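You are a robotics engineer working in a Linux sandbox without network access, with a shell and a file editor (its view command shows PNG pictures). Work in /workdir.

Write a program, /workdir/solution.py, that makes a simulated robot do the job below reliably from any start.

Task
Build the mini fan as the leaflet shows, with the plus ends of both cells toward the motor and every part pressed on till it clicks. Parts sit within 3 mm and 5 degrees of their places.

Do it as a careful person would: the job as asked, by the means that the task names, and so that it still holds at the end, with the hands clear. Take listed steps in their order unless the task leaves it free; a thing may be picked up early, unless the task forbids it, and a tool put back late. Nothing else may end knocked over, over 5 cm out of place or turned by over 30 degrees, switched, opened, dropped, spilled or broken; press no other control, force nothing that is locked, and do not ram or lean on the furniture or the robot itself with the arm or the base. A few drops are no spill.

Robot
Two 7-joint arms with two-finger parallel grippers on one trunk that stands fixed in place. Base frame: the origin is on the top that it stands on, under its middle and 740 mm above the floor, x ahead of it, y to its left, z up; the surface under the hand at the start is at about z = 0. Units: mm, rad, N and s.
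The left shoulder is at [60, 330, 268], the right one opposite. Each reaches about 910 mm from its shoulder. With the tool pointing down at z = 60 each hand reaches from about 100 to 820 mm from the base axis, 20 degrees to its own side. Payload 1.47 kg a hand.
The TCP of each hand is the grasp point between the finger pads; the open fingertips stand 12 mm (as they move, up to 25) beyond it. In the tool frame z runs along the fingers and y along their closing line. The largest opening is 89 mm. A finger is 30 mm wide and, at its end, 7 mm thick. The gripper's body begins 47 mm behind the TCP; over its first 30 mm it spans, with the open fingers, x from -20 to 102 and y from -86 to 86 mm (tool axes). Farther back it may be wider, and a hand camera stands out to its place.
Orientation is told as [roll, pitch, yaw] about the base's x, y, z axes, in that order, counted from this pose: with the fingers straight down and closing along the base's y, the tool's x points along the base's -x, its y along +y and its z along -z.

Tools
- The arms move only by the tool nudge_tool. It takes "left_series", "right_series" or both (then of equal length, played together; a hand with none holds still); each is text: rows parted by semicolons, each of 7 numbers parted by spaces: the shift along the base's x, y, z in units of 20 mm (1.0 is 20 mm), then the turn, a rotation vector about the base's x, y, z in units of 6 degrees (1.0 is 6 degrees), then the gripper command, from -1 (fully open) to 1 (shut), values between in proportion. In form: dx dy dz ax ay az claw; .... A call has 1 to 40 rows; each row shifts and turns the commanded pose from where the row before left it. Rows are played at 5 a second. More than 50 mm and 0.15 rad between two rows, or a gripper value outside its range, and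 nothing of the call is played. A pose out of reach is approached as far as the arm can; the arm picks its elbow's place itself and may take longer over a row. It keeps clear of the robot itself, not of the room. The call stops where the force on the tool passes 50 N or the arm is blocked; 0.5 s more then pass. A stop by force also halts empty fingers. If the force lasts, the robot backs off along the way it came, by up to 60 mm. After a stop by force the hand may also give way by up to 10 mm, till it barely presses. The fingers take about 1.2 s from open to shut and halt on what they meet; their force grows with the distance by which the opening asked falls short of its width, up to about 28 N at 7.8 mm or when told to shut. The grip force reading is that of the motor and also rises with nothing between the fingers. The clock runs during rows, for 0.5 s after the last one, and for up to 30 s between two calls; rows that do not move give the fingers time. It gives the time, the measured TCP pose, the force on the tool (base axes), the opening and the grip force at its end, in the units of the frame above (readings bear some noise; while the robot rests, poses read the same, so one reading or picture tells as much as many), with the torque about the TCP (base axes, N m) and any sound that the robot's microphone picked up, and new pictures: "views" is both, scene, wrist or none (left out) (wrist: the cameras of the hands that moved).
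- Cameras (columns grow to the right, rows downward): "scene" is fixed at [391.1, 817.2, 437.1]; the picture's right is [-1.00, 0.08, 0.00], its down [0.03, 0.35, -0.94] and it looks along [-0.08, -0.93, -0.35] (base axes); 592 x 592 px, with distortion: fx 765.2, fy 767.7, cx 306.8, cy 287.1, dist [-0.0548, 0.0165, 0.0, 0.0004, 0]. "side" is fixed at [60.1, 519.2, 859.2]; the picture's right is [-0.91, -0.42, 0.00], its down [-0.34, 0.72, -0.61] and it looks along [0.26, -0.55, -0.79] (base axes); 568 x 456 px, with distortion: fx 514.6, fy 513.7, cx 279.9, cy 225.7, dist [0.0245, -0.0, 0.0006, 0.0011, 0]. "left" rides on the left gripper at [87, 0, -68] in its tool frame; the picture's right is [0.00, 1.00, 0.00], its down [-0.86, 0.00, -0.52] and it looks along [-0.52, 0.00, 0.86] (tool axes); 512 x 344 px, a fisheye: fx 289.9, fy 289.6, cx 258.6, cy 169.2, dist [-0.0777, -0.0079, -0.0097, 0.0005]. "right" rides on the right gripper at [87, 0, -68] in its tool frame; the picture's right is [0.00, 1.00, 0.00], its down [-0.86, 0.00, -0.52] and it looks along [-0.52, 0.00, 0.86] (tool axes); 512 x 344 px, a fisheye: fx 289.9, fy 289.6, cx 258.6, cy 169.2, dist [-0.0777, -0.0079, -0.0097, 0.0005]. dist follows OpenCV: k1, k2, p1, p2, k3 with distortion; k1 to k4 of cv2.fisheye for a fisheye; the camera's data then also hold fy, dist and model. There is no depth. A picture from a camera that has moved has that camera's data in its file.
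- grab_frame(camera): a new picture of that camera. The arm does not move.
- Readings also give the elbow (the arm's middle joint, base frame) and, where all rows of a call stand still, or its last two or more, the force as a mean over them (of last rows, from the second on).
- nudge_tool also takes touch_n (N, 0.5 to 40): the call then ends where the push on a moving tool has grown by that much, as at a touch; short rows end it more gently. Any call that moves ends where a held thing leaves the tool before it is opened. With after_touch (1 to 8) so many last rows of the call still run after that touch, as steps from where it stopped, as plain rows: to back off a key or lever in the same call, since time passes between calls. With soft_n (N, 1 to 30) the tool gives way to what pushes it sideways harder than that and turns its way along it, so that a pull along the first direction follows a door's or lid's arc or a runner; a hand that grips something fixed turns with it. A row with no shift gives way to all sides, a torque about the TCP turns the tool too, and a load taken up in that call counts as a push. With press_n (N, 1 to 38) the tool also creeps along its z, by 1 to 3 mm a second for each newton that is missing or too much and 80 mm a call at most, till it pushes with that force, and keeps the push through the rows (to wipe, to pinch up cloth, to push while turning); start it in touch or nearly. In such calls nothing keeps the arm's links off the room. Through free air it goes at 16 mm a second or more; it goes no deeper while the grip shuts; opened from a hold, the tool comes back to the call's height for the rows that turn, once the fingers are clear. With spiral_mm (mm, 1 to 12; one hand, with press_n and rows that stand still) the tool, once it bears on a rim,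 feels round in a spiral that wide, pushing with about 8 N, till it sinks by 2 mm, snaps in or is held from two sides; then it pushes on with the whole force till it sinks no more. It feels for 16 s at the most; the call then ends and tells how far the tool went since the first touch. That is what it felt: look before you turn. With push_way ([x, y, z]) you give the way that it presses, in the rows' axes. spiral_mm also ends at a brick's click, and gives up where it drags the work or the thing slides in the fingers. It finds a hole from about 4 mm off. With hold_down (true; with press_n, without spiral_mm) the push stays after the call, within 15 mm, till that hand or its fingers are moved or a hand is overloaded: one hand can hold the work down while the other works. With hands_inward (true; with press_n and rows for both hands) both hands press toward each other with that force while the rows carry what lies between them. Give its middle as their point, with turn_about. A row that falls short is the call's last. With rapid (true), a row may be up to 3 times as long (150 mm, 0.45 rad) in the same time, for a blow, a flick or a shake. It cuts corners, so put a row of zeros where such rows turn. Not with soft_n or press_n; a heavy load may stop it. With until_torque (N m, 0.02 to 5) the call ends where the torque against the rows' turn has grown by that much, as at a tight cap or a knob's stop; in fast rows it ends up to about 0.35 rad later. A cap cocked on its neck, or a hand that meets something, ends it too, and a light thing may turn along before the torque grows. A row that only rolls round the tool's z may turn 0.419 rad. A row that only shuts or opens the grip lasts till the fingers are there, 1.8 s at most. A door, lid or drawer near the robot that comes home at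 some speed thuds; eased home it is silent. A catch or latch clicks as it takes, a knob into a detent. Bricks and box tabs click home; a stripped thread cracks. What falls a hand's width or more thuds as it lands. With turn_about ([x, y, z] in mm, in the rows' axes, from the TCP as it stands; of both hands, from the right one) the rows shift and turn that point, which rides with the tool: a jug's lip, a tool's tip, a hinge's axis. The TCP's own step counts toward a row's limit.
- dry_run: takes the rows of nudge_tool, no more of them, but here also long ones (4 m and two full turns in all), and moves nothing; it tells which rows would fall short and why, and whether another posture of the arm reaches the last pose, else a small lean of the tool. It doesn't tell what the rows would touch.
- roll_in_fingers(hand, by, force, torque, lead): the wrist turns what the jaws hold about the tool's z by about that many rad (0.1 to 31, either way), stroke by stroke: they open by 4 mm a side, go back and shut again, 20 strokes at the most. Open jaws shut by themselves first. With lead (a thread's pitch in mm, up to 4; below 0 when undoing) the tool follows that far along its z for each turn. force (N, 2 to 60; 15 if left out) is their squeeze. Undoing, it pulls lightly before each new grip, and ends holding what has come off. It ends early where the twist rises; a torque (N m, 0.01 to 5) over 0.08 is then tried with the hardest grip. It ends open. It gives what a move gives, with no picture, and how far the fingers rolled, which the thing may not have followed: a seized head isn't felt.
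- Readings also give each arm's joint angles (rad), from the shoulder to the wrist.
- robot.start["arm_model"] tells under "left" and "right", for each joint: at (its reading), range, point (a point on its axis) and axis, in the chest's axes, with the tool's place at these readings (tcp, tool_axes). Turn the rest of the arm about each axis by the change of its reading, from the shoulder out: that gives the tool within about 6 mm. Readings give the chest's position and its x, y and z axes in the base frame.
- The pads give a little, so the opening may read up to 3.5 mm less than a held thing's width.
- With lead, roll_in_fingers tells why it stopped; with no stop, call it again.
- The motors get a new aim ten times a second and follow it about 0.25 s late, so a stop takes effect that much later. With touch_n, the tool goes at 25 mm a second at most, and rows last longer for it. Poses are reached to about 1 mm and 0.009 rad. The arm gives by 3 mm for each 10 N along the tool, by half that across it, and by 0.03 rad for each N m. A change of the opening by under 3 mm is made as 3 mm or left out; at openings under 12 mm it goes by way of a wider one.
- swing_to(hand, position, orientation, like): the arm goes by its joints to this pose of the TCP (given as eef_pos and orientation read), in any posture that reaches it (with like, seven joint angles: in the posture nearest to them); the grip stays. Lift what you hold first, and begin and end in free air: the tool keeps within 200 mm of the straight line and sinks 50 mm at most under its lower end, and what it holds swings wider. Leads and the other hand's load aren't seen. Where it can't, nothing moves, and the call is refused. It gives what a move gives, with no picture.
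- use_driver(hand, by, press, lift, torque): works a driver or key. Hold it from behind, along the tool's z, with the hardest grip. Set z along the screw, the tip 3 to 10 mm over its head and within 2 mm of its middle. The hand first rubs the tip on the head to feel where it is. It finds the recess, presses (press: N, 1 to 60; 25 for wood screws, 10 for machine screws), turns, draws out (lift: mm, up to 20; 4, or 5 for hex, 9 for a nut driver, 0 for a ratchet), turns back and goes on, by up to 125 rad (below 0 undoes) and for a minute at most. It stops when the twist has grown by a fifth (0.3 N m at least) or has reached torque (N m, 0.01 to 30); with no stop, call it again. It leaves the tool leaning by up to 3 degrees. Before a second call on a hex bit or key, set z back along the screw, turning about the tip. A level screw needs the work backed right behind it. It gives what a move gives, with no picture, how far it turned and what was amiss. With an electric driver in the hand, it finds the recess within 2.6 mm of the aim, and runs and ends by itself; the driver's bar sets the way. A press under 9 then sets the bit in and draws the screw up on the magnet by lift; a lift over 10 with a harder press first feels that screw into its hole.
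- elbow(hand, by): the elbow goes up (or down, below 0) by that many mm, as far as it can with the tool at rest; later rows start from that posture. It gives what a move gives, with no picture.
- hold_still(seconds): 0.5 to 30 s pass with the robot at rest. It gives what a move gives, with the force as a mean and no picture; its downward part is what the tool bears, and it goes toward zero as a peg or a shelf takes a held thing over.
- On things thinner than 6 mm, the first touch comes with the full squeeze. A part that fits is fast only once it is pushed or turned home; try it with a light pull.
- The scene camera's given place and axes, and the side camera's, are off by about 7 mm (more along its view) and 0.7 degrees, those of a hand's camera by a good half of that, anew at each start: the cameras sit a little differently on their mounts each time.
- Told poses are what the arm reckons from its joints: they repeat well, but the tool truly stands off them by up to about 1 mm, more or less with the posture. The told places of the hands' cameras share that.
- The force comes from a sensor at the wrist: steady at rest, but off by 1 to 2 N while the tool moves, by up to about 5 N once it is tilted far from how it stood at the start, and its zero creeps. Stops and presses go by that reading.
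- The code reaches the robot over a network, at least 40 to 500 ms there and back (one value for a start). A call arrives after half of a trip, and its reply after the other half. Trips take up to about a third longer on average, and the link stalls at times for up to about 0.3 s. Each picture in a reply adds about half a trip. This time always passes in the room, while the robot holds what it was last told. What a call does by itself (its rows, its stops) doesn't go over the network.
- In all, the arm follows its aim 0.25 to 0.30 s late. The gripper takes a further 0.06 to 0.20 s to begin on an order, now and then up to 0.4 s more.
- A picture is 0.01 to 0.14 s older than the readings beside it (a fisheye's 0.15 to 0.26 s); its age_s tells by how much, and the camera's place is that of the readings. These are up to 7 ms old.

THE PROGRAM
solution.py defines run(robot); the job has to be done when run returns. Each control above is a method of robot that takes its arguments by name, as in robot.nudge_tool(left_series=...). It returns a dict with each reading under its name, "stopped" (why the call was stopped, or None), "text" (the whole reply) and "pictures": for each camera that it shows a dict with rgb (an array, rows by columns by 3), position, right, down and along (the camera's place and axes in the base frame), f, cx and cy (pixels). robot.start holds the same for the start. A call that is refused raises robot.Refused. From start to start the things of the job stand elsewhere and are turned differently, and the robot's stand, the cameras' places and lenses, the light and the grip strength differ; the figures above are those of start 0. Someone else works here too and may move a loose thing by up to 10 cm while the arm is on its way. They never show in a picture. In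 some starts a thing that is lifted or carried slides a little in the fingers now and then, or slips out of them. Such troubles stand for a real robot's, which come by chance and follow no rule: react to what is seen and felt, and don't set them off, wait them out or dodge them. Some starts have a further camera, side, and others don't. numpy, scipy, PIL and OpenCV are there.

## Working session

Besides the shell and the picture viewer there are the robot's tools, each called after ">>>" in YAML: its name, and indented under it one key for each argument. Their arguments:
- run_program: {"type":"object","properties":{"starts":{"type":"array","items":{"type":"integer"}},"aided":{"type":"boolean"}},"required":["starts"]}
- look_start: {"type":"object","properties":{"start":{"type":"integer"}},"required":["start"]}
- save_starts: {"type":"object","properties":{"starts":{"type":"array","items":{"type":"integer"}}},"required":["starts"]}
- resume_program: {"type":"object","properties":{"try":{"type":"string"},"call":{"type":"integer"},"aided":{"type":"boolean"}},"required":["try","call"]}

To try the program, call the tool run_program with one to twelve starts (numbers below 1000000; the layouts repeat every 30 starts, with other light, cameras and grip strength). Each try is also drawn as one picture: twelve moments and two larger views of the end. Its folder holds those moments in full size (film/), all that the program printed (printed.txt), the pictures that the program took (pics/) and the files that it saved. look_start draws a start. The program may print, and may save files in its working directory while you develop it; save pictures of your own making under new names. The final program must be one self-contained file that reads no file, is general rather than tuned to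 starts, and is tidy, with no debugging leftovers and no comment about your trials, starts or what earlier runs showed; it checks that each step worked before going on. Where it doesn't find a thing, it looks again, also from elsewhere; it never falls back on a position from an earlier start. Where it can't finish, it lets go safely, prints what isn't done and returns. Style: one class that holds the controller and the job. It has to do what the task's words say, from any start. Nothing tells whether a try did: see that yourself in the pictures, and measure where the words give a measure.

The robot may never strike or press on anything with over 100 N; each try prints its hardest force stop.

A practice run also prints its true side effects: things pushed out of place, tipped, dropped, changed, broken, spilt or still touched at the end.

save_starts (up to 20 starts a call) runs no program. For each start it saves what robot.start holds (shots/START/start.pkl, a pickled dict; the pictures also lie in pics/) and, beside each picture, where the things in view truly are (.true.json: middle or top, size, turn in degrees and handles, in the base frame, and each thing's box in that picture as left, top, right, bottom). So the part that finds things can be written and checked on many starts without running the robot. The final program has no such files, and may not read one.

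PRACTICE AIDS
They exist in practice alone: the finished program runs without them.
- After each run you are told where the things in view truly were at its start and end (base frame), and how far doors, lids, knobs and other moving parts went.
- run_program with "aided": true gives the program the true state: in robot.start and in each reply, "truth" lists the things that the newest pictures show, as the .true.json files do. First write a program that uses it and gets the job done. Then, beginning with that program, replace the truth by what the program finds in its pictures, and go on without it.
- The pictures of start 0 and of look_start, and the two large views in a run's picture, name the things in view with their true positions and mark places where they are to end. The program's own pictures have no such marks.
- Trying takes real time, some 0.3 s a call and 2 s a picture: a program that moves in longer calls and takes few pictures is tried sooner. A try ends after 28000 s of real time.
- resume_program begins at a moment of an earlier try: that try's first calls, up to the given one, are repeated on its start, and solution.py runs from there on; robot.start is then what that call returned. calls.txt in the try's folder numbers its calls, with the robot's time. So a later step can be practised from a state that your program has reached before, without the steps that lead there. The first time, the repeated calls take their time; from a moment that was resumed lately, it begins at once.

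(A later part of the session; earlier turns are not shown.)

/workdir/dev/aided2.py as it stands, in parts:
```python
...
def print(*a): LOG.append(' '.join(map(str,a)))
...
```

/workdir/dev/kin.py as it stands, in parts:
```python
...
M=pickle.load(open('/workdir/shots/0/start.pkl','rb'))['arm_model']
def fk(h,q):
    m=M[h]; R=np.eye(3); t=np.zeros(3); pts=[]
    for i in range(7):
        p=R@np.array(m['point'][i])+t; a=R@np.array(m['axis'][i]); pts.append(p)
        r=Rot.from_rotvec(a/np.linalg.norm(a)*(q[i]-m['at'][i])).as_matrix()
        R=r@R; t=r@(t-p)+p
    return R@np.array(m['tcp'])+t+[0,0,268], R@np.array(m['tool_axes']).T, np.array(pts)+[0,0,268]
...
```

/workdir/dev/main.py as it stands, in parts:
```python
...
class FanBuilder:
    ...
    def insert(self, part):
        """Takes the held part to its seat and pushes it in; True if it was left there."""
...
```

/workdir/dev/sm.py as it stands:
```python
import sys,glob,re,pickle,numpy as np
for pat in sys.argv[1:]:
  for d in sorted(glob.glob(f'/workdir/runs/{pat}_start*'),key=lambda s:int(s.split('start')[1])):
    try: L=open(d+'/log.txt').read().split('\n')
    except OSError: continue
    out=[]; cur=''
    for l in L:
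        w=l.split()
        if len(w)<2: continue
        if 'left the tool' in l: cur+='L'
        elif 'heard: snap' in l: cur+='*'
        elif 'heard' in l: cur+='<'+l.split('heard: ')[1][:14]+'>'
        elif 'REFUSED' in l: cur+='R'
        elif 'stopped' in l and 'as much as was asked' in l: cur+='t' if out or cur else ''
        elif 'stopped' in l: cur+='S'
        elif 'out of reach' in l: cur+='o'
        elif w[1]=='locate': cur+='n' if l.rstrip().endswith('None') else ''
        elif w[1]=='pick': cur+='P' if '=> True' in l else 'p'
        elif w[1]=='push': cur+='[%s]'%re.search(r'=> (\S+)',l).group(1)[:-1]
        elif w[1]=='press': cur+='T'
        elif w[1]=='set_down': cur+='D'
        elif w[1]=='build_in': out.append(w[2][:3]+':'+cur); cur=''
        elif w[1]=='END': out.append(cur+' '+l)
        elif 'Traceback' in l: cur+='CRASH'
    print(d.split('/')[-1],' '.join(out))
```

>>> run_program:
  starts: [19,20,22,23,26,27,28,29,15,4,25,3]
  aided: true

```text
start 19: the program ran to its end; ended at 394 s after 281 calls; force stops 0; side effects: none; picture: runs/025_start19/film.png
truly, at the start (base frame, mm): fan motor middle [280.0, -145.0, 42.0], turned -90.0 degrees; guard dish middle [285.0, -220.0, 31.0], turned -90.0 degrees; fan propeller middle [370.0, -140.0, 41.0], turned -90.0 degrees; guard cage middle [385.0, -220.0, 36.0], turned -90.0 degrees; blue cell middle [265.0, 230.0, 32.0], turned -90.0 degrees; blue cell middle [315.0, 230.0, 32.0], turned -90.0 degrees; battery cover middle [420.0, 230.0, 35.0], turned -90.0 degrees; fan stick middle [357.0, 45.0, 38.0], turned -90.0 degrees; mini fan board middle [350.0, 25.0, 21.0], turned -90.0 degrees; mini fan leaflet middle [615.0, -14.0, 133.0], turned -90.0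 degrees
truly, at the end (base frame, mm): fan motor middle [352.0, -37.0, 45.0], turned -90.0 degrees; guard dish middle [285.0, -220.0, 31.0], turned -90.0 degrees; fan propeller middle [370.0, -140.0, 41.0], turned -90.0 degrees; guard cage middle [385.0, -220.0, 36.0], turned -90.0 degrees; blue cell middle [359.0, 51.0, 44.0], turned -90.0 degrees; blue cell middle [251.0, 108.0, 32.0], turned -83.0 degrees; battery cover middle [420.0, 230.0, 35.0], turned -90.0 degrees
Stopped: end of test. Not fitted: second cell, cover

start 20: the program ran to its end; ended at 399 s after 261 calls; force stops 0; side effects: none; picture: runs/025_start20/film.png
truly, at the start (base frame, mm): fan motor middle [280.0, -145.0, 42.0], turned -90.0 degrees; guard dish middle [285.0, -220.0, 31.0], turned -90.0 degrees; fan propeller middle [370.0, -140.0, 41.0], turned -90.0 degrees; guard cage middle [385.0, -220.0, 36.0], turned -90.0 degrees; blue cell middle [265.0, 230.0, 32.0], turned -90.0 degrees; blue cell middle [315.0, 230.0, 32.0], turned -90.0 degrees; battery cover middle [420.0, 230.0, 35.0], turned -90.0 degrees; fan stick middle [357.0, 45.0, 38.0], turned -90.0 degrees; mini fan leaflet middle [619.0, 31.0, 133.0], turned -89.0 degrees; mini fan board middle [350.0, 25.0, 21.0], turned -90.0 degrees
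truly, at the end (base frame, mm): fan motor middle [352.0, -38.0, 45.0], turned 89.0 degrees; guard dish middle [285.0, -220.0, 31.0], turned -90.0 degrees; fan propeller middle [370.0, -140.0, 41.0], turned -90.0 degrees; guard cage middle [385.0, -220.0, 36.0], turned -90.0 degrees; blue cell middle [516.0, -1.0, 7.0], turned -88.0 degrees; blue cell middle [360.0, 50.0, 45.0], turned -90.0 degrees; battery cover middle [420.0, 230.0, 35.0], turned -90.0 degrees
Stopped: end of test. Not fitted: second cell, cover

start 22: the program ran to its end; ended at 393 s after 292 calls; force stops 0; side effects: none; picture: runs/025_start22/film.png
truly, at the start (base frame, mm): fan motor middle [280.0, -145.0, 42.0], turned -90.0 degrees; guard dish middle [285.0, -220.0, 31.0], turned -90.0 degrees; fan propeller middle [370.0, -140.0, 41.0], turned -90.0 degrees; guard cage middle [385.0, -220.0, 36.0], turned -90.0 degrees; blue cell middle [265.0, 230.0, 32.0], turned -90.0 degrees; blue cell middle [315.0, 230.0, 32.0], turned -90.0 degrees; battery cover middle [420.0, 230.0, 35.0], turned -90.0 degrees; fan stick middle [357.0, 45.0, 38.0], turned -90.0 degrees; mini fan board middle [350.0, 25.0, 21.0], turned -90.0 degrees; mini fan leaflet middle [623.0, 43.0, 133.0], turned -93.0 degrees
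truly, at the end (base frame, mm): fan motor middle [352.0, -38.0, 45.0], turned -90.0 degrees; guard dish middle [285.0, -220.0, 31.0], turned -90.0 degrees; fan propeller middle [370.0, -140.0, 41.0], turned -90.0 degrees; guard cage middle [385.0, -220.0, 36.0], turned -90.0 degrees; blue cell middle [360.0, 50.0, 45.0], turned -90.0 degrees; blue cell middle [318.0, 127.0, 32.0], turned -85.0 degrees; battery cover middle [420.0, 230.0, 35.0], turned -90.0 degrees
Stopped: end of test. Not fitted: second cell, cover

start 23: the program ran to its end; ended at 394 s after 290 calls; force stops 0; side effects: none; picture: runs/025_start23/film.png
truly, at the start (base frame, mm): fan motor middle [280.0, -145.0, 42.0], turned -90.0 degrees; guard dish middle [285.0, -220.0, 31.0], turned -90.0 degrees; fan propeller middle [370.0, -140.0, 41.0], turned -90.0 degrees; guard cage middle [385.0, -220.0, 36.0], turned -90.0 degrees; blue cell middle [265.0, 230.0, 32.0], turned -90.0 degrees; blue cell middle [315.0, 230.0, 32.0], turned -90.0 degrees; battery cover middle [420.0, 230.0, 35.0], turned -90.0 degrees; mini fan leaflet middle [627.0, 57.0, 133.0], turned -92.0 degrees; fan stick middle [357.0, 45.0, 38.0], turned -90.0 degrees; mini fan board middle [350.0, 25.0, 21.0], turned -90.0 degrees
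truly, at the end (base frame, mm): fan motor middle [352.0, -36.0, 45.0], turned -90.0 degrees; guard dish middle [285.0, -220.0, 31.0], turned -90.0 degrees; fan propeller middle [370.0, -140.0, 41.0], turned -90.0 degrees; guard cage middle [385.0, -220.0, 36.0], turned -90.0 degrees; blue cell middle [360.0, 52.0, 44.0], turned -90.0 degrees; blue cell middle [330.0, 39.0, 32.0], turned -96.0 degrees; battery cover middle [420.0, 230.0, 35.0], turned -90.0 degrees
Stopped: end of test. Not fitted: second cell, cover

start 26: the program ran to its end; ended at 311 s after 238 calls; force stops 0; side effects: none; picture: runs/025_start26/film.png
truly, at the start (base frame, mm): fan motor middle [230.0, -145.0, 42.0], turned -90.0 degrees; guard dish middle [235.0, -220.0, 31.0], turned -90.0 degrees; fan propeller middle [320.0, -140.0, 41.0], turned -90.0 degrees; guard cage middle [335.0, -220.0, 36.0], turned -90.0 degrees; blue cell middle [215.0, 230.0, 32.0], turned -90.0 degrees; blue cell middle [265.0, 230.0, 32.0], turned -90.0 degrees; battery cover middle [370.0, 230.0, 35.0], turned -90.0 degrees; mini fan leaflet middle [581.0, 40.0, 133.0], turned -91.0 degrees; fan stick middle [307.0, 45.0, 38.0], turned -90.0 degrees; mini fan board middle [300.0, 25.0, 21.0], turned -90.0 degrees
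truly, at the end (base frame, mm): fan motor middle [302.0, -37.0, 45.0], turned -90.0 degrees; guard dish middle [235.0, -220.0, 31.0], turned -90.0 degrees; fan propeller middle [320.0, -140.0, 41.0], turned -90.0 degrees; guard cage middle [335.0, -220.0, 36.0], turned -90.0 degrees; blue cell middle [310.0, 51.0, 44.0], turned -90.0 degrees; blue cell middle [276.0, 74.0, 32.0], turned -89.0 degrees; battery cover middle [370.0, 230.0, 35.0], turned -90.0 degrees
Stopped: end of test. Not fitted: second cell, cover

start 27: the program ran to its end; ended at 406 s after 311 calls; force stops 0; side effects: none; picture: runs/025_start27/film.png
truly, at the start (base frame, mm): fan motor middle [280.0, -145.0, 42.0], turned -90.0 degrees; guard dish middle [285.0, -220.0, 31.0], turned -90.0 degrees; fan propeller middle [370.0, -140.0, 41.0], turned -90.0 degrees; guard cage middle [385.0, -220.0, 36.0], turned -90.0 degrees; blue cell middle [265.0, 230.0, 32.0], turned -90.0 degrees; blue cell middle [315.0, 230.0, 32.0], turned -90.0 degrees; battery cover middle [420.0, 230.0, 35.0], turned -90.0 degrees; fan stick middle [357.0, 45.0, 38.0], turned -90.0 degrees; mini fan board middle [350.0, 25.0, 21.0], turned -90.0 degrees; mini fan leaflet middle [631.0, 6.0, 133.0], turned -89.0 degrees
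truly, at the end (base frame, mm): fan motor middle [353.0, -38.0, 45.0], turned 90.0 degrees; guard dish middle [285.0, -220.0, 31.0], turned -90.0 degrees; fan propeller middle [370.0, -140.0, 41.0], turned -90.0 degrees; guard cage middle [385.0, -220.0, 36.0], turned -90.0 degrees; blue cell middle [466.0, 105.0, 32.0], turned -85.0 degrees; blue cell middle [361.0, 50.0, 44.0], turned -90.0 degrees; battery cover middle [420.0, 230.0, 35.0], turned -90.0 degrees
Stopped: end of test. Not fitted: second cell, cover

start 28: the program ran to its end; ended at 399 s after 288 calls; force stops 0; side effects: none; picture: runs/025_start28/film.png
truly, at the start (base frame, mm): fan motor middle [280.0, -95.0, 42.0], turned -90.0 degrees; guard dish middle [285.0, -170.0, 31.0], turned -90.0 degrees; fan propeller middle [370.0, -90.0, 41.0], turned -90.0 degrees; guard cage middle [385.0, -170.0, 36.0], turned -90.0 degrees; blue cell middle [265.0, 280.0, 32.0], turned -90.0 degrees; blue cell middle [315.0, 280.0, 32.0], turned -90.0 degrees; battery cover middle [420.0, 280.0, 35.0], turned -90.0 degrees; fan stick middle [357.0, 95.0, 38.0], turned -90.0 degrees; mini fan leaflet middle [624.0, 93.0, 133.0], turned -89.0 degrees; mini fan board middle [350.0, 75.0, 21.0], turned -90.0 degrees
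truly, at the end (base frame, mm): fan motor middle [352.0, 13.0, 45.0], turned 90.0 degrees; guard dish middle [285.0, -170.0, 31.0], turned -90.0 degrees; fan propeller middle [370.0, -90.0, 41.0], turned -90.0 degrees; guard cage middle [385.0, -170.0, 36.0], turned -90.0 degrees; blue cell middle [360.0, 101.0, 44.0], turned -90.0 degrees; blue cell middle [325.0, 122.0, 32.0], turned -95.0 degrees; battery cover middle [420.0, 280.0, 35.0], turned -90.0 degrees
Stopped: end of test. Not fitted: second cell, cover

start 29: the program ran to its end; ended at 391 s after 288 calls; force stops 0; side effects: none; picture: runs/025_start29/film.png
truly, at the start (base frame, mm): fan motor middle [280.0, -145.0, 42.0], turned -90.0 degrees; guard dish middle [285.0, -220.0, 31.0], turned -90.0 degrees; fan propeller middle [370.0, -140.0, 41.0], turned -90.0 degrees; guard cage middle [385.0, -220.0, 36.0], turned -90.0 degrees; blue cell middle [265.0, 230.0, 32.0], turned -90.0 degrees; blue cell middle [315.0, 230.0, 32.0], turned -90.0 degrees; battery cover middle [420.0, 230.0, 35.0], turned -90.0 degrees; fan stick middle [357.0, 45.0, 38.0], turned -90.0 degrees; mini fan board middle [350.0, 25.0, 21.0], turned -90.0 degrees; mini fan leaflet middle [626.0, 49.0, 133.0], turned -88.0 degrees
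truly, at the end (base frame, mm): fan motor middle [353.0, -37.0, 45.0], turned -89.0 degrees; guard dish middle [285.0, -220.0, 31.0], turned -90.0 degrees; fan propeller middle [370.0, -140.0, 41.0], turned -90.0 degrees; guard cage middle [385.0, -220.0, 36.0], turned -90.0 degrees; blue cell middle [460.0, 44.0, 32.0], turned -82.0 degrees; blue cell middle [361.0, 51.0, 45.0], turned -90.0 degrees; battery cover middle [420.0, 230.0, 35.0], turned -90.0 degrees
Stopped: end of test. Not fitted: second cell, cover

start 15: the program ran to its end; ended at 441 s after 263 calls; force stops 0; side effects: none; picture: runs/025_start15/film.png
truly, at the start (base frame, mm): fan motor middle [230.0, -95.0, 42.0], turned -90.0 degrees; guard dish middle [235.0, -170.0, 31.0], turned -90.0 degrees; fan propeller middle [320.0, -90.0, 41.0], turned -90.0 degrees; guard cage middle [335.0, -170.0, 36.0], turned -90.0 degrees; blue cell middle [215.0, 280.0, 32.0], turned -90.0 degrees; blue cell middle [265.0, 280.0, 32.0], turned -90.0 degrees; battery cover middle [370.0, 280.0, 35.0], turned -90.0 degrees; mini fan leaflet middle [566.0, 85.0, 133.0], turned -89.0 degrees; fan stick middle [307.0, 95.0, 38.0], turned -90.0 degrees; mini fan board middle [300.0, 75.0, 21.0], turned -90.0 degrees
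truly, at the end (base frame, mm): fan motor middle [303.0, 14.0, 45.0], turned 90.0 degrees; guard dish middle [235.0, -170.0, 31.0], turned -90.0 degrees; fan propeller middle [320.0, -90.0, 41.0], turned -90.0 degrees; guard cage middle [335.0, -170.0, 36.0], turned -90.0 degrees; blue cell middle [394.0, 92.0, 32.0], turned -81.0 degrees; blue cell middle [310.0, 102.0, 45.0], turned -90.0 degrees; battery cover middle [370.0, 280.0, 35.0], turned -90.0 degrees
Stopped: end of test. Not fitted: second cell, cover

start 4: the program ran to its end; ended at 410 s after 292 calls; force stops 0; side effects: none; picture: runs/025_start4/film.png
truly, at the start (base frame, mm): fan motor middle [230.0, -195.0, 42.0], turned -90.0 degrees; guard dish middle [235.0, -270.0, 31.0], turned -90.0 degrees; fan propeller middle [320.0, -190.0, 41.0], turned -90.0 degrees; guard cage middle [335.0, -270.0, 36.0], turned -90.0 degrees; blue cell middle [215.0, 180.0, 32.0], turned -90.0 degrees; blue cell middle [265.0, 180.0, 32.0], turned -90.0 degrees; battery cover middle [370.0, 180.0, 35.0], turned -90.0 degrees; mini fan leaflet middle [568.0, -94.0, 133.0], turned -87.0 degrees; fan stick middle [308.0, -5.0, 38.0], turned -90.0 degrees; mini fan board middle [300.0, -25.0, 21.0], turned -90.0 degrees
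truly, at the end (base frame, mm): fan motor middle [303.0, -86.0, 45.0], turned -90.0 degrees; guard dish middle [235.0, -270.0, 31.0], turned -90.0 degrees; fan propeller middle [320.0, -190.0, 41.0], turned -90.0 degrees; guard cage middle [335.0, -270.0, 36.0], turned -90.0 degrees; blue cell middle [310.0, 2.0, 45.0], turned -90.0 degrees; blue cell middle [270.0, 79.0, 32.0], turned -94.0 degrees; battery cover middle [370.0, 180.0, 35.0], turned -90.0 degrees
Stopped: end of test. Not fitted: second cell, cover

start 25: the program ran to its end; ended at 441 s after 261 calls; force stops 0; side effects: none; picture: runs/025_start25/film.png
truly, at the start (base frame, mm): fan motor middle [280.0, -245.0, 42.0], turned -90.0 degrees; guard dish middle [285.0, -320.0, 31.0], turned -90.0 degrees; fan propeller middle [370.0, -240.0, 41.0], turned -90.0 degrees; guard cage middle [385.0, -320.0, 36.0], turned -90.0 degrees; blue cell middle [265.0, 130.0, 32.0], turned -90.0 degrees; blue cell middle [315.0, 130.0, 32.0], turned -90.0 degrees; battery cover middle [420.0, 130.0, 35.0], turned -90.0 degrees; fan stick middle [358.0, -55.0, 38.0], turned -90.0 degrees; mini fan board middle [350.0, -75.0, 21.0], turned -90.0 degrees; mini fan leaflet middle [617.0, -112.0, 133.0], turned -88.0 degrees
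truly, at the end (base frame, mm): fan motor middle [352.0, -136.0, 45.0], turned 90.0 degrees; guard dish middle [285.0, -320.0, 31.0], turned -90.0 degrees; fan propeller middle [370.0, -240.0, 41.0], turned -90.0 degrees; guard cage middle [385.0, -320.0, 36.0], turned -90.0 degrees; blue cell middle [440.0, -119.0, 32.0], turned -82.0 degrees; blue cell middle [360.0, -48.0, 44.0], turned -90.0 degrees; battery cover middle [420.0, 130.0, 35.0], turned -90.0 degrees
Stopped: end of test. Not fitted: second cell, cover

start 3: the program ran to its end; ended at 985 s after 583 calls; force stops 4, the hardest at 50 N; side effects: none; picture: runs/025_start3/film.png
truly, at the start (base frame, mm): fan motor middle [280.0, -45.0, 42.0], turned -90.0 degrees; guard dish middle [285.0, -120.0, 31.0], turned -90.0 degrees; fan propeller middle [370.0, -40.0, 41.0], turned -90.0 degrees; guard cage middle [385.0, -120.0, 36.0], turned -90.0 degrees; blue cell middle [265.0, 330.0, 32.0], turned -90.0 degrees; blue cell middle [315.0, 330.0, 32.0], turned -90.0 degrees; battery cover middle [420.0, 330.0, 35.0], turned -90.0 degrees; mini fan leaflet middle [626.0, 144.0, 133.0], turned -86.0 degrees; fan stick middle [357.0, 145.0, 38.0], turned -90.0 degrees; mini fan board middle [350.0, 125.0, 21.0], turned -90.0 degrees
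truly, at the end (base frame, mm): fan motor middle [418.0, 25.0, 33.0], turned 0.0 degrees; guard dish middle [285.0, -120.0, 31.0], turned -90.0 degrees; fan propeller middle [370.0, -40.0, 41.0], turned -90.0 degrees; guard cage middle [385.0, -120.0, 36.0], turned -90.0 degrees; blue cell middle [265.0, 330.0, 32.0], turned -90.0 degrees; blue cell middle [315.0, 330.0, 32.0], turned -90.0 degrees; battery cover middle [420.0, 330.0, 35.0], turned -90.0 degrees
Stopped: the motor did not click home. Not fitted: motor, dish, propeller, cage, first cell, second cell, cover
```

```bash
cd /workdir; python dev/sm.py 025 | cut -c1-200; cat > dev/l2.sh <<'E'
#!/bin/sh
grep -E "SPOIL|FORCED|turn_over|locate|match|hollow|!!|REFUSED|land|_survey|pick |push|set_down|build_in" runs/$1/log.txt | grep -v "_pick" | sed -e 's/\[view,view\] //; s/\.0,/,/g; s/\.0\]/]/g; s/, /,/g; s/; the commanded.*//; s/nudge_tool //; s/the force on the tool changed by as much as was asked/touch/' | awk '!/_survey/ || !p {print} {p=/_survey/}' | cut -c1-${W:-170}
E
chmod +x dev/l2.sh; dev/l2.sh 025_start3 | head -50; for s in 19 20 22 23 26 27 28 29 15 4 25; do dev/l2.sh 025_start$s | awk '/SPOILED/{f++} f==1' | grep -E "0_survey|match motor" | head -3 | sed 's/match motor//; s/blob[^ ]*//' | tr '\n' ' ' | tr -s ' '; echo; done
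```

```text
025_start3 PtpnntpPSStDpptpPSStDntpnpPSStDPSS<thud>LtpppPSStDPSStD 984.7 END done 0
025_start4 mot:PPRtDP*[-0.1] fir:PPLP*[0.3]  410.1 END done 5
025_start15 mot:PPtDP*[0.6] fir:PP*[0.2]  440.9 END done 5
025_start19 mot:PpPtDP*[-0.2] fir:PP*[-0.9]  394.1 END done 5
025_start20 mot:PPtDP*[-1.0] fir:PP*[0.5]  399.1 END done 5
025_start22 mot:PPtDP*[1.9] fir:PPLP*[-1.4]  393.3 END done 5
025_start23 mot:PPtDP*[0.8] fir:PP[4.2]*[-0.5]T  393.7 END done 5
025_start25 mot:PPtDP*[-0.8] fir:PP*[-1.2]  440.6 END done 5
025_start26 mot:PooP*[1.4] fir:PP*[-0.9]  310.8 END done 5
025_start27 mot:PPtDP[5.8]*[0.2] fir:PP[4.3]*[-0.4]T  406.0 END done 5
025_start28 mot:PPtDP*[-0.0] fir:PP[4.4]*[-0.4]T  398.9 END done 5
025_start29 mot:PnnPtDP*[-0.0] fir:PP*[-0.1]  391.2 END done 5
122.7    pic 14 0_survey [([280,-45,42],-90,0,25.0)]
125.9 match motor blob[282,-44]19x15 => [P(281.2,-44.5,25.6|-0,-0,-91.0),0.64] 
125.9 locate motor blob[282,-44]19x15 => [motor,P(281.2,-44.5,25.6|-0,-0,-91.0)] 
125.9 SPOIL motor flat False
134.7 pick motor P(281.2,-44.5,25.6|-0,-0,-91.0) => True P(0.4,0.3,-41.9|0,-0,-0.0) P(281.5,-44.2,67.5|0,0,-91.1) w14.8 True
149.6 SPOILED
175.3    pic 21 0_survey [([280,69,35],-122,90,24.0)]
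178.4 match motor blob[280,69]22x8 => [P(269,60,21.1|-41.4,2,-32.0),0.34] 
178.4 match motor~18 blob[280,69]22x8 => [P(259,76.8,25.3|-31.2,-0.9,-33.8),0.60] 
178.4 locate motor blob[280,69]22x8 => [motor~18,P(259,76.8,25.3|-31.2,-0.9,-33.8)] 
184.2    !! stopped in row 7 (left hand): touch
195.9 pick motor~18 P(259,76.8,25.3|-31.2,-0.9,-33.8) => False EMPTY
208.5    pic 26 0_survey [([278,64,35],57,90,24.0)]
211.6 match motor blob[277,66]20x8 => [P(266.8,56.2,20.3|-40.4,2.6,-32.8),0.33] 
211.6 match motor~18 blob[277,66]20x8 => [P(259,75.9,25.0|0,0,-39.8),0.50] 
211.6 locate motor blob[277,66]20x8 => None 
216.2    pic 28 0_survey [([278,64,35],57,90,24.0)]
232.6 match motor blob[277,66]20x8 => [P(266.3,56.2,20.5|-41,3.5,-33.5),0.32] 
232.6 match motor~18 blob[277,66]20x8 => [P(257.7,73.7,25.0|-0,0,-33.5),0.47] 
232.6 locate motor blob[277,66]20x8 => None 
238.1    pic 33 0_survey [([278,64,35],57,90,24.0)]
245.8 match motor blob[352,59]13x11 => [P(347.5,62.1,17.6|-9.2,6.5,-86.7),0.29] 
245.8 match motor~18 blob[352,59]13x11 => [P(352.4,36.8,25.6|0.6,29.6,92.1),0.36] 
245.8 locate motor blob[352,59]13x11 => [motor~18,P(352.4,36.8,25.6|0.6,29.6,92.1)] 
248.6    !! stopped in row 6 (left hand): touch
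251.2 land P(352.2,50.6,55.3|0.6,29.6,92.1) => False 
251.2 pick motor~18 P(352.4,36.8,25.6|0.6,29.6,92.1) => False EMPTY
263.6    pic 37 0_survey [([278,64,35],57,90,24.0)]
266.6 match motor blob[277,65]22x8 => [P(266.9,55.3,21.3|-41.7,-0.3,-33.9),0.34] 
266.6 match motor~18 blob[277,65]22x8 => [P(259.4,78,26.0|13.2,3.3,-32.2),0.66] 
266.6 locate motor blob[277,65]22x8 => [motor~18,P(259.4,78,26.0|13.2,3.3,-32.2)] 
280.5 pick motor~18 P(259.4,78,26.0|13.2,3.3,-32.2) => True P(2.8,-0.6,-30.2|0,-3.9,-0.0) P(257.4,72,55.8|13.2,3.2,-32.1) w14.8 True
290.9    !! swing_to stopped (right hand): the force on the tool passed its limit at 50 N (the readings are from after the stop)
293.0    !! stopped in row 22 (right hand): the arm was blocked (forearm on something outside)
303.1 land P(390.8,0.4,215.5|89.9,-0.1,0.3) => False 
326.7    !! stopped in row 4 (left hand): touch
331.1 set_down  => None 
331.1 turn_over motor => None 
347.0    pic 42 0_survey [([400,-8,35],-1,90,24.0)]
350.1 match motor blob[401,-6]18x7 => [P(404.4,-6.7,25.0|-0,0,-90.1),0.15] 
350.1 match motor~18 blob[401,-6]18x7 => [P(395.9,13.3,27.0|-28.3,0.1,-90.4),0.56] 
350.1 locate motor blob[401,-6]18x7 => [motor~18,P(395.9,13.3,27.0|-28.3,0.1,-90.4)] 
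363.0 pick motor~18 P(395.9,13.3,27.0|-28.3,0.1,-90.4) => False EMPTY
379.0    pic 46 0_survey [([400,-8,35],-1,90,24.0)]
382.1 match motor blob[402,-6]18x8 => [P(404.6,-6.9,25.0|-0,0,-90.6),0.16] 
382.1 match motor~18 blob[402,-6]18x8 => [P(395.8,13.3,27.4|-28.9,0.8,-90.3),0.59] 
382.1 locate motor blob[402,-6]18x8 => [motor~18,P(395.8,13.3,27.4|-28.9,0.8,-90.3)] 
393.3 pick motor~18 P(395.8,13.3,27.4|-28.9,0.8,-90.3) => False EMPTY
409.6    pic 50 0_survey [([400,-8,35],-1,90,24.0)]
420.8 match motor blob[351,59]13x11 => [P(354.5,62.9,13.2|7,-2.4,-1.9),0.24] 
157.7 pic 19 0_survey [([267,-18,33],-156,90,25.0)] 160.8 => [P(270.4,-21.7,15.6|1,-7,-61.2),0.39] 160.8 ~18 => [P(277.3,-35.2,25.0|-0,0,116.4),0.64] 
168.6 pic 19 0_survey [([276,-57,35],51,90,24.0)] 172.1 => [P(269.2,-52.8,24.5|-5.3,10.2,-43.8),0.48] 172.1 ~18 => [P(261.3,-41.2,26.7|15.3,1.1,-37.5),0.89] 
150.7 pic 19 0_survey [([286,-28,35],-162,90,24.0)] 153.8 => [P(282,-21.6,22.8|-8.6,11.1,-71.9),0.67] 153.8 ~18 => [P(280.2,-8.1,24.7|-0,0,-70.5),0.80] 
154.2 pic 19 0_survey [([289,-55,35],-177,90,24.0)] 157.3 => [P(289,-47.7,24.6|0,0,-86.1),0.49] 157.3 ~18 => [P(288.1,-34.1,24.6|-0,0,-85.3),0.69] 
156.3 pic 19 0_survey [([234,-34,42],-91,0,25.0)] 159.5 => [P(234.2,-32.3,25.5|0,0,-91.0),0.62] 159.5 ~18 => [P(232,-15.4,31.0|-9.5,-3.5,-91.6),0.46] 
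148.4 pic 19 0_survey [([278,-49,35],-135,90,24.0)] 151.4 => [P(269.5,-49.5,16.6|-17.4,8.7,-48.1),0.53] 151.4 ~18 => [P(263,-34.8,24.7|-0,0,-41.3),0.75] 
155.8 pic 19 0_survey [([279,-3,35],28,90,24.0)] 159.0 => [P(275.1,4.3,25.2|-0,0,-62.7),0.39] 159.0 ~18 => [P(270.6,17.6,26.8|13.3,2.1,-60.9),0.86] 
153.3 pic 19 0_survey [([279,-59,35],49,90,24.0)] 156.3 => [P(272.6,-53.2,24.7|0,-0,-50.1),0.20] 156.3 ~18 => [P(262,-45.7,24.7|0,0,-40.8),0.43] 
185.6 pic 19 0_survey [([231,5,35],21,90,24.0)] 189.5 => [P(228,12,25.1|-0,0,-73.6),0.42] 189.5 ~18 => [P(224.9,25.4,26.2|11.4,1.4,-67.9),0.82] 
160.0 pic 19 0_survey [([228,-61,33],-170,90,25.0)] 163.2 => [P(233.7,-64.5,16.2|11.5,-7.5,-78.9),0.37] 163.2 ~18 => [P(234.9,-82.1,24.9|-9.9,6.8,100.6),0.74] 
185.3 pic 19 0_survey [([278,-144,35],36,90,24.0)] 189.4 => [P(273.9,-138.1,24.3|-2.5,11.1,-56.2),0.52] 189.4 ~18 => [P(267.8,-125.9,26.6|14.3,1,-50.4),0.89] 
```

```bash
cd /workdir; for s in 3 4 19 20 22; do echo $s; grep -E "swing.*, 21[0-9]\.[0-9]\]$|REFUSED|blocked|passed its" runs/025_start$s/log.txt | head -4 | cut -c1-190; done; grep -B3 -A3 "passed its" runs/025_start3/log.txt | head -8 | cut -c1-200; cat dev/kin.py | head -60
```

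```text
3
290.9    !! swing_to stopped (right hand): the force on the tool passed its limit at 50 N (the readings are from after the stop); the commanded pose is now the measured one
293.0    !! nudge_tool stopped in row 22 (right hand): the arm was blocked (forearm on something outside); the commanded pose is now the measured one
461.9    !! swing_to stopped (right hand): the force on the tool passed its limit at 50 N (the readings are from after the stop); the commanded pose is now the measured one
463.9    !! nudge_tool stopped in row 23 (right hand): the arm was blocked (forearm on something outside); the commanded pose is now the measured one
4
186.1    swing left [-0.651, -0.635, -0.04, 2.278, -0.026, 1.503, -2.25] -> [1.747, -1.211, -1.593, 2.67, 0.93, 0.456, -0.827] [389.9, 58.3, 214.6]
206.3 REFUSED swing_to it found no way there; nothing moved
19
212.0    swing left [-0.653, -0.642, -0.042, 2.285, -0.026, 1.496, -2.251] -> [1.74, -1.204, -1.593, 2.674, 0.929, 0.468, -0.827] [387.3, 58.9, 214.9]
20
195.3    swing left [-0.658, -0.642, -0.038, 2.285, -0.021, 1.496, -2.257] -> [1.74, -1.229, -1.595, 2.674, 0.885, 0.45, -0.801] [388.9, 59.5, 214.9]
22
173.2    swing left [-0.653, -0.642, -0.042, 2.285, -0.023, 1.497, -2.255] -> [1.765, -1.086, -1.602, 2.635, 1.044, 0.571, -0.904] [391.5, 58.2, 215.4]
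280.5 fit motor~18 [view] P(261.7,76.7,26.1|13.2,-0.6,-33.0) [3,0.50,3,0.00,0.15,0.00] => [P(261.9,76.6,25.9|13.2,-0.9,-33.1),0.26] 
280.5 pick motor~18 P(259.4,78.0,26.0|13.2,3.3,-32.2) => True P(2.8,-0.6,-30.2|0.0,-3.9,-0.0) P(257.4,72.0,55.8|13.2,3.2,-32.1) w14.8 True
283.2    swing left [1.154, -0.337, -0.11, 2.457, -0.229, 1.187, -2.552] -> [0.585, -0.08, 0.148, 2.098, -0.042, 1.166, 2.323] [390.1, 43.8, 236.1]
290.9    !! swing_to stopped (right hand): the force on the tool passed its limit at 50 N (the readings are from after the stop); the commanded pose is now the measured one
290.9    swing right [-0.653, -0.639, -0.038, 2.283, -0.026, 1.496, -2.255] -> [0.136, -0.998, -0.632, 2.426, -0.141, 1.096, -2.525] [359.0, -498.4, 376.5]
293.0    !! nudge_tool stopped in row 22 (right hand): the arm was blocked (forearm on something outside); the commanded pose is now the measured one
303.1 land P(390.8,0.4,215.5|89.9,-0.1,0.3) => False 
--
import pickle,numpy as np
from scipy.spatial.transform import Rotation as Rot
from scipy.optimize import least_squares
M=pickle.load(open('/workdir/shots/0/start.pkl','rb'))['arm_model']
def fk(h,q):
    m=M[h]; R=np.eye(3); t=np.zeros(3); pts=[]
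    for i in range(7):
        p=R@np.array(m['point'][i])+t; a=R@np.array(m['axis'][i]); pts.append(p)
        r=Rot.from_rotvec(a/np.linalg.norm(a)*(q[i]-m['at'][i])).as_matrix()
        R=r@R; t=r@(t-p)+p
    return R@np.array(m['tcp'])+t+[0,0,268], R@np.array(m['tool_axes']).T, np.array(pts)+[0,0,268]
def ik(h,p,yaw,like,w=0.02):
    Rt=Rot.from_euler('z',yaw).as_matrix()@np.diag([-1.,1,-1]); rg=np.array(M[h]['range'])
    def f(q):
        x,R,_=fk(h,q); return np.r_[(x-p)/20,Rot.from_matrix(R@Rt.T).as_rotvec()*20,w*(q-like)]
    r=least_squares(f,np.clip(like,rg[:,0]+.01,rg[:,1]-.01),bounds=(rg[:,0],rg[:,1]))
    return r.x,np.linalg.norm(r.fun[:3])*20
if __name__=='__main__':
    for r in (150,163,185,200,250,300,400,500,600,680):
        for z in (53,120,330):
            q,e=ik('right',np.array([60+r,-330,z]),-np.pi/2,np.array([0,0,0,2,0,1,-1.57])); print(r,z,q.round(2),round(e,1),fk('right',q)[2][3].round())
    rng=np.random.default_rng(0)
    for i in range(14):
        q,e=ik('left',np.array([215,280,53]),np.pi/2,rng.uniform([-2,-1.5,-2,2.5,-2,0,-2],[2,1.5,2,3,2,2,2]),0.005); print(q.round(2),round(e,1),fk('left',q)[2][3].round(),fk('left',q)[2][4].round())
```

```bash
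cd /workdir; cat > /tmp/k.py <<'E'
import sys; sys.path.insert(0,'/workdir/dev')
from kin import *
np.set_printoptions(suppress=True,linewidth=200,precision=0)
for h,q in (('right',[0.136,-0.998,-0.632,2.426,-0.141,1.096,-2.525]),('left',[1.747,-1.211,-1.593,2.67,0.93,0.456,-0.827]),('right',[-0.653,-0.639,-0.038,2.283,-0.026,1.496,-2.255]),('right',[1.742,-1.319,-1.518,2.826,1.093,0.267,-2.55])):
    x,R,p=fk(h,q); print(h,x,p[3],p[4],p[5],p[6],(R[:,2]*100))
print(np.array(M['left']['range']).tolist())
E
python /tmp/k.py; grep -A12 "292\|290.9" runs/025_start3/calls.txt | head -12 | cut -c1-260; ls runs/025_start3/film
```

```text
right [ 359. -499.  377.] [-157. -391.  462.] [ 161. -516.  542.] [ 161. -516.  542.] [ 276. -527.  498.] [ 56.  19. -81.]
left [390.  58. 215.] [160. 591. 370.] [337. 305. 270.] [337. 305. 270.] [389. 208. 214.] [   1. -100.    0.]
right [ 281. -520.  340.] [ -47. -251.  534.] [ 222. -471.  587.] [ 222. -471.  587.] [ 281. -519.  490.] [  -0.   -0. -100.]
right [330. -33. 214.] [ 160. -600.  344.] [ 287. -279.  278.] [ 287. -279.  278.] [ 329. -183.  214.] [  0. 100.  -0.]
[[-3.05433, 3.05433], [-2.02458, 2.05949], [-3.05433, 3.05433], [-0.05236, 3.15905], [-3.05433, 3.05433], [-1.65806, 3.10669], [-3.05433, 3.05433]]
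205 290.9 s nudge_tool
206 293.0 s swing_to
207 303.1 s nudge_tool
208 304.4 s nudge_tool
209 306.6 s nudge_tool
210 307.9 s nudge_tool
211 309.8 s swing_to
212 314.1 s swing_to
213 320.3 s nudge_tool
214 326.7 s nudge_tool
215 328.2 s nudge_tool
216 329.5 s nudge_tool
00_0s.png
01_37s.png
02_76s.png
03_114s.png
04_168s.png
05_233s.png
06_327s.png
07_455s.png
08_633s.png
09_743s.png
10_870s.png
11_985s.png
```

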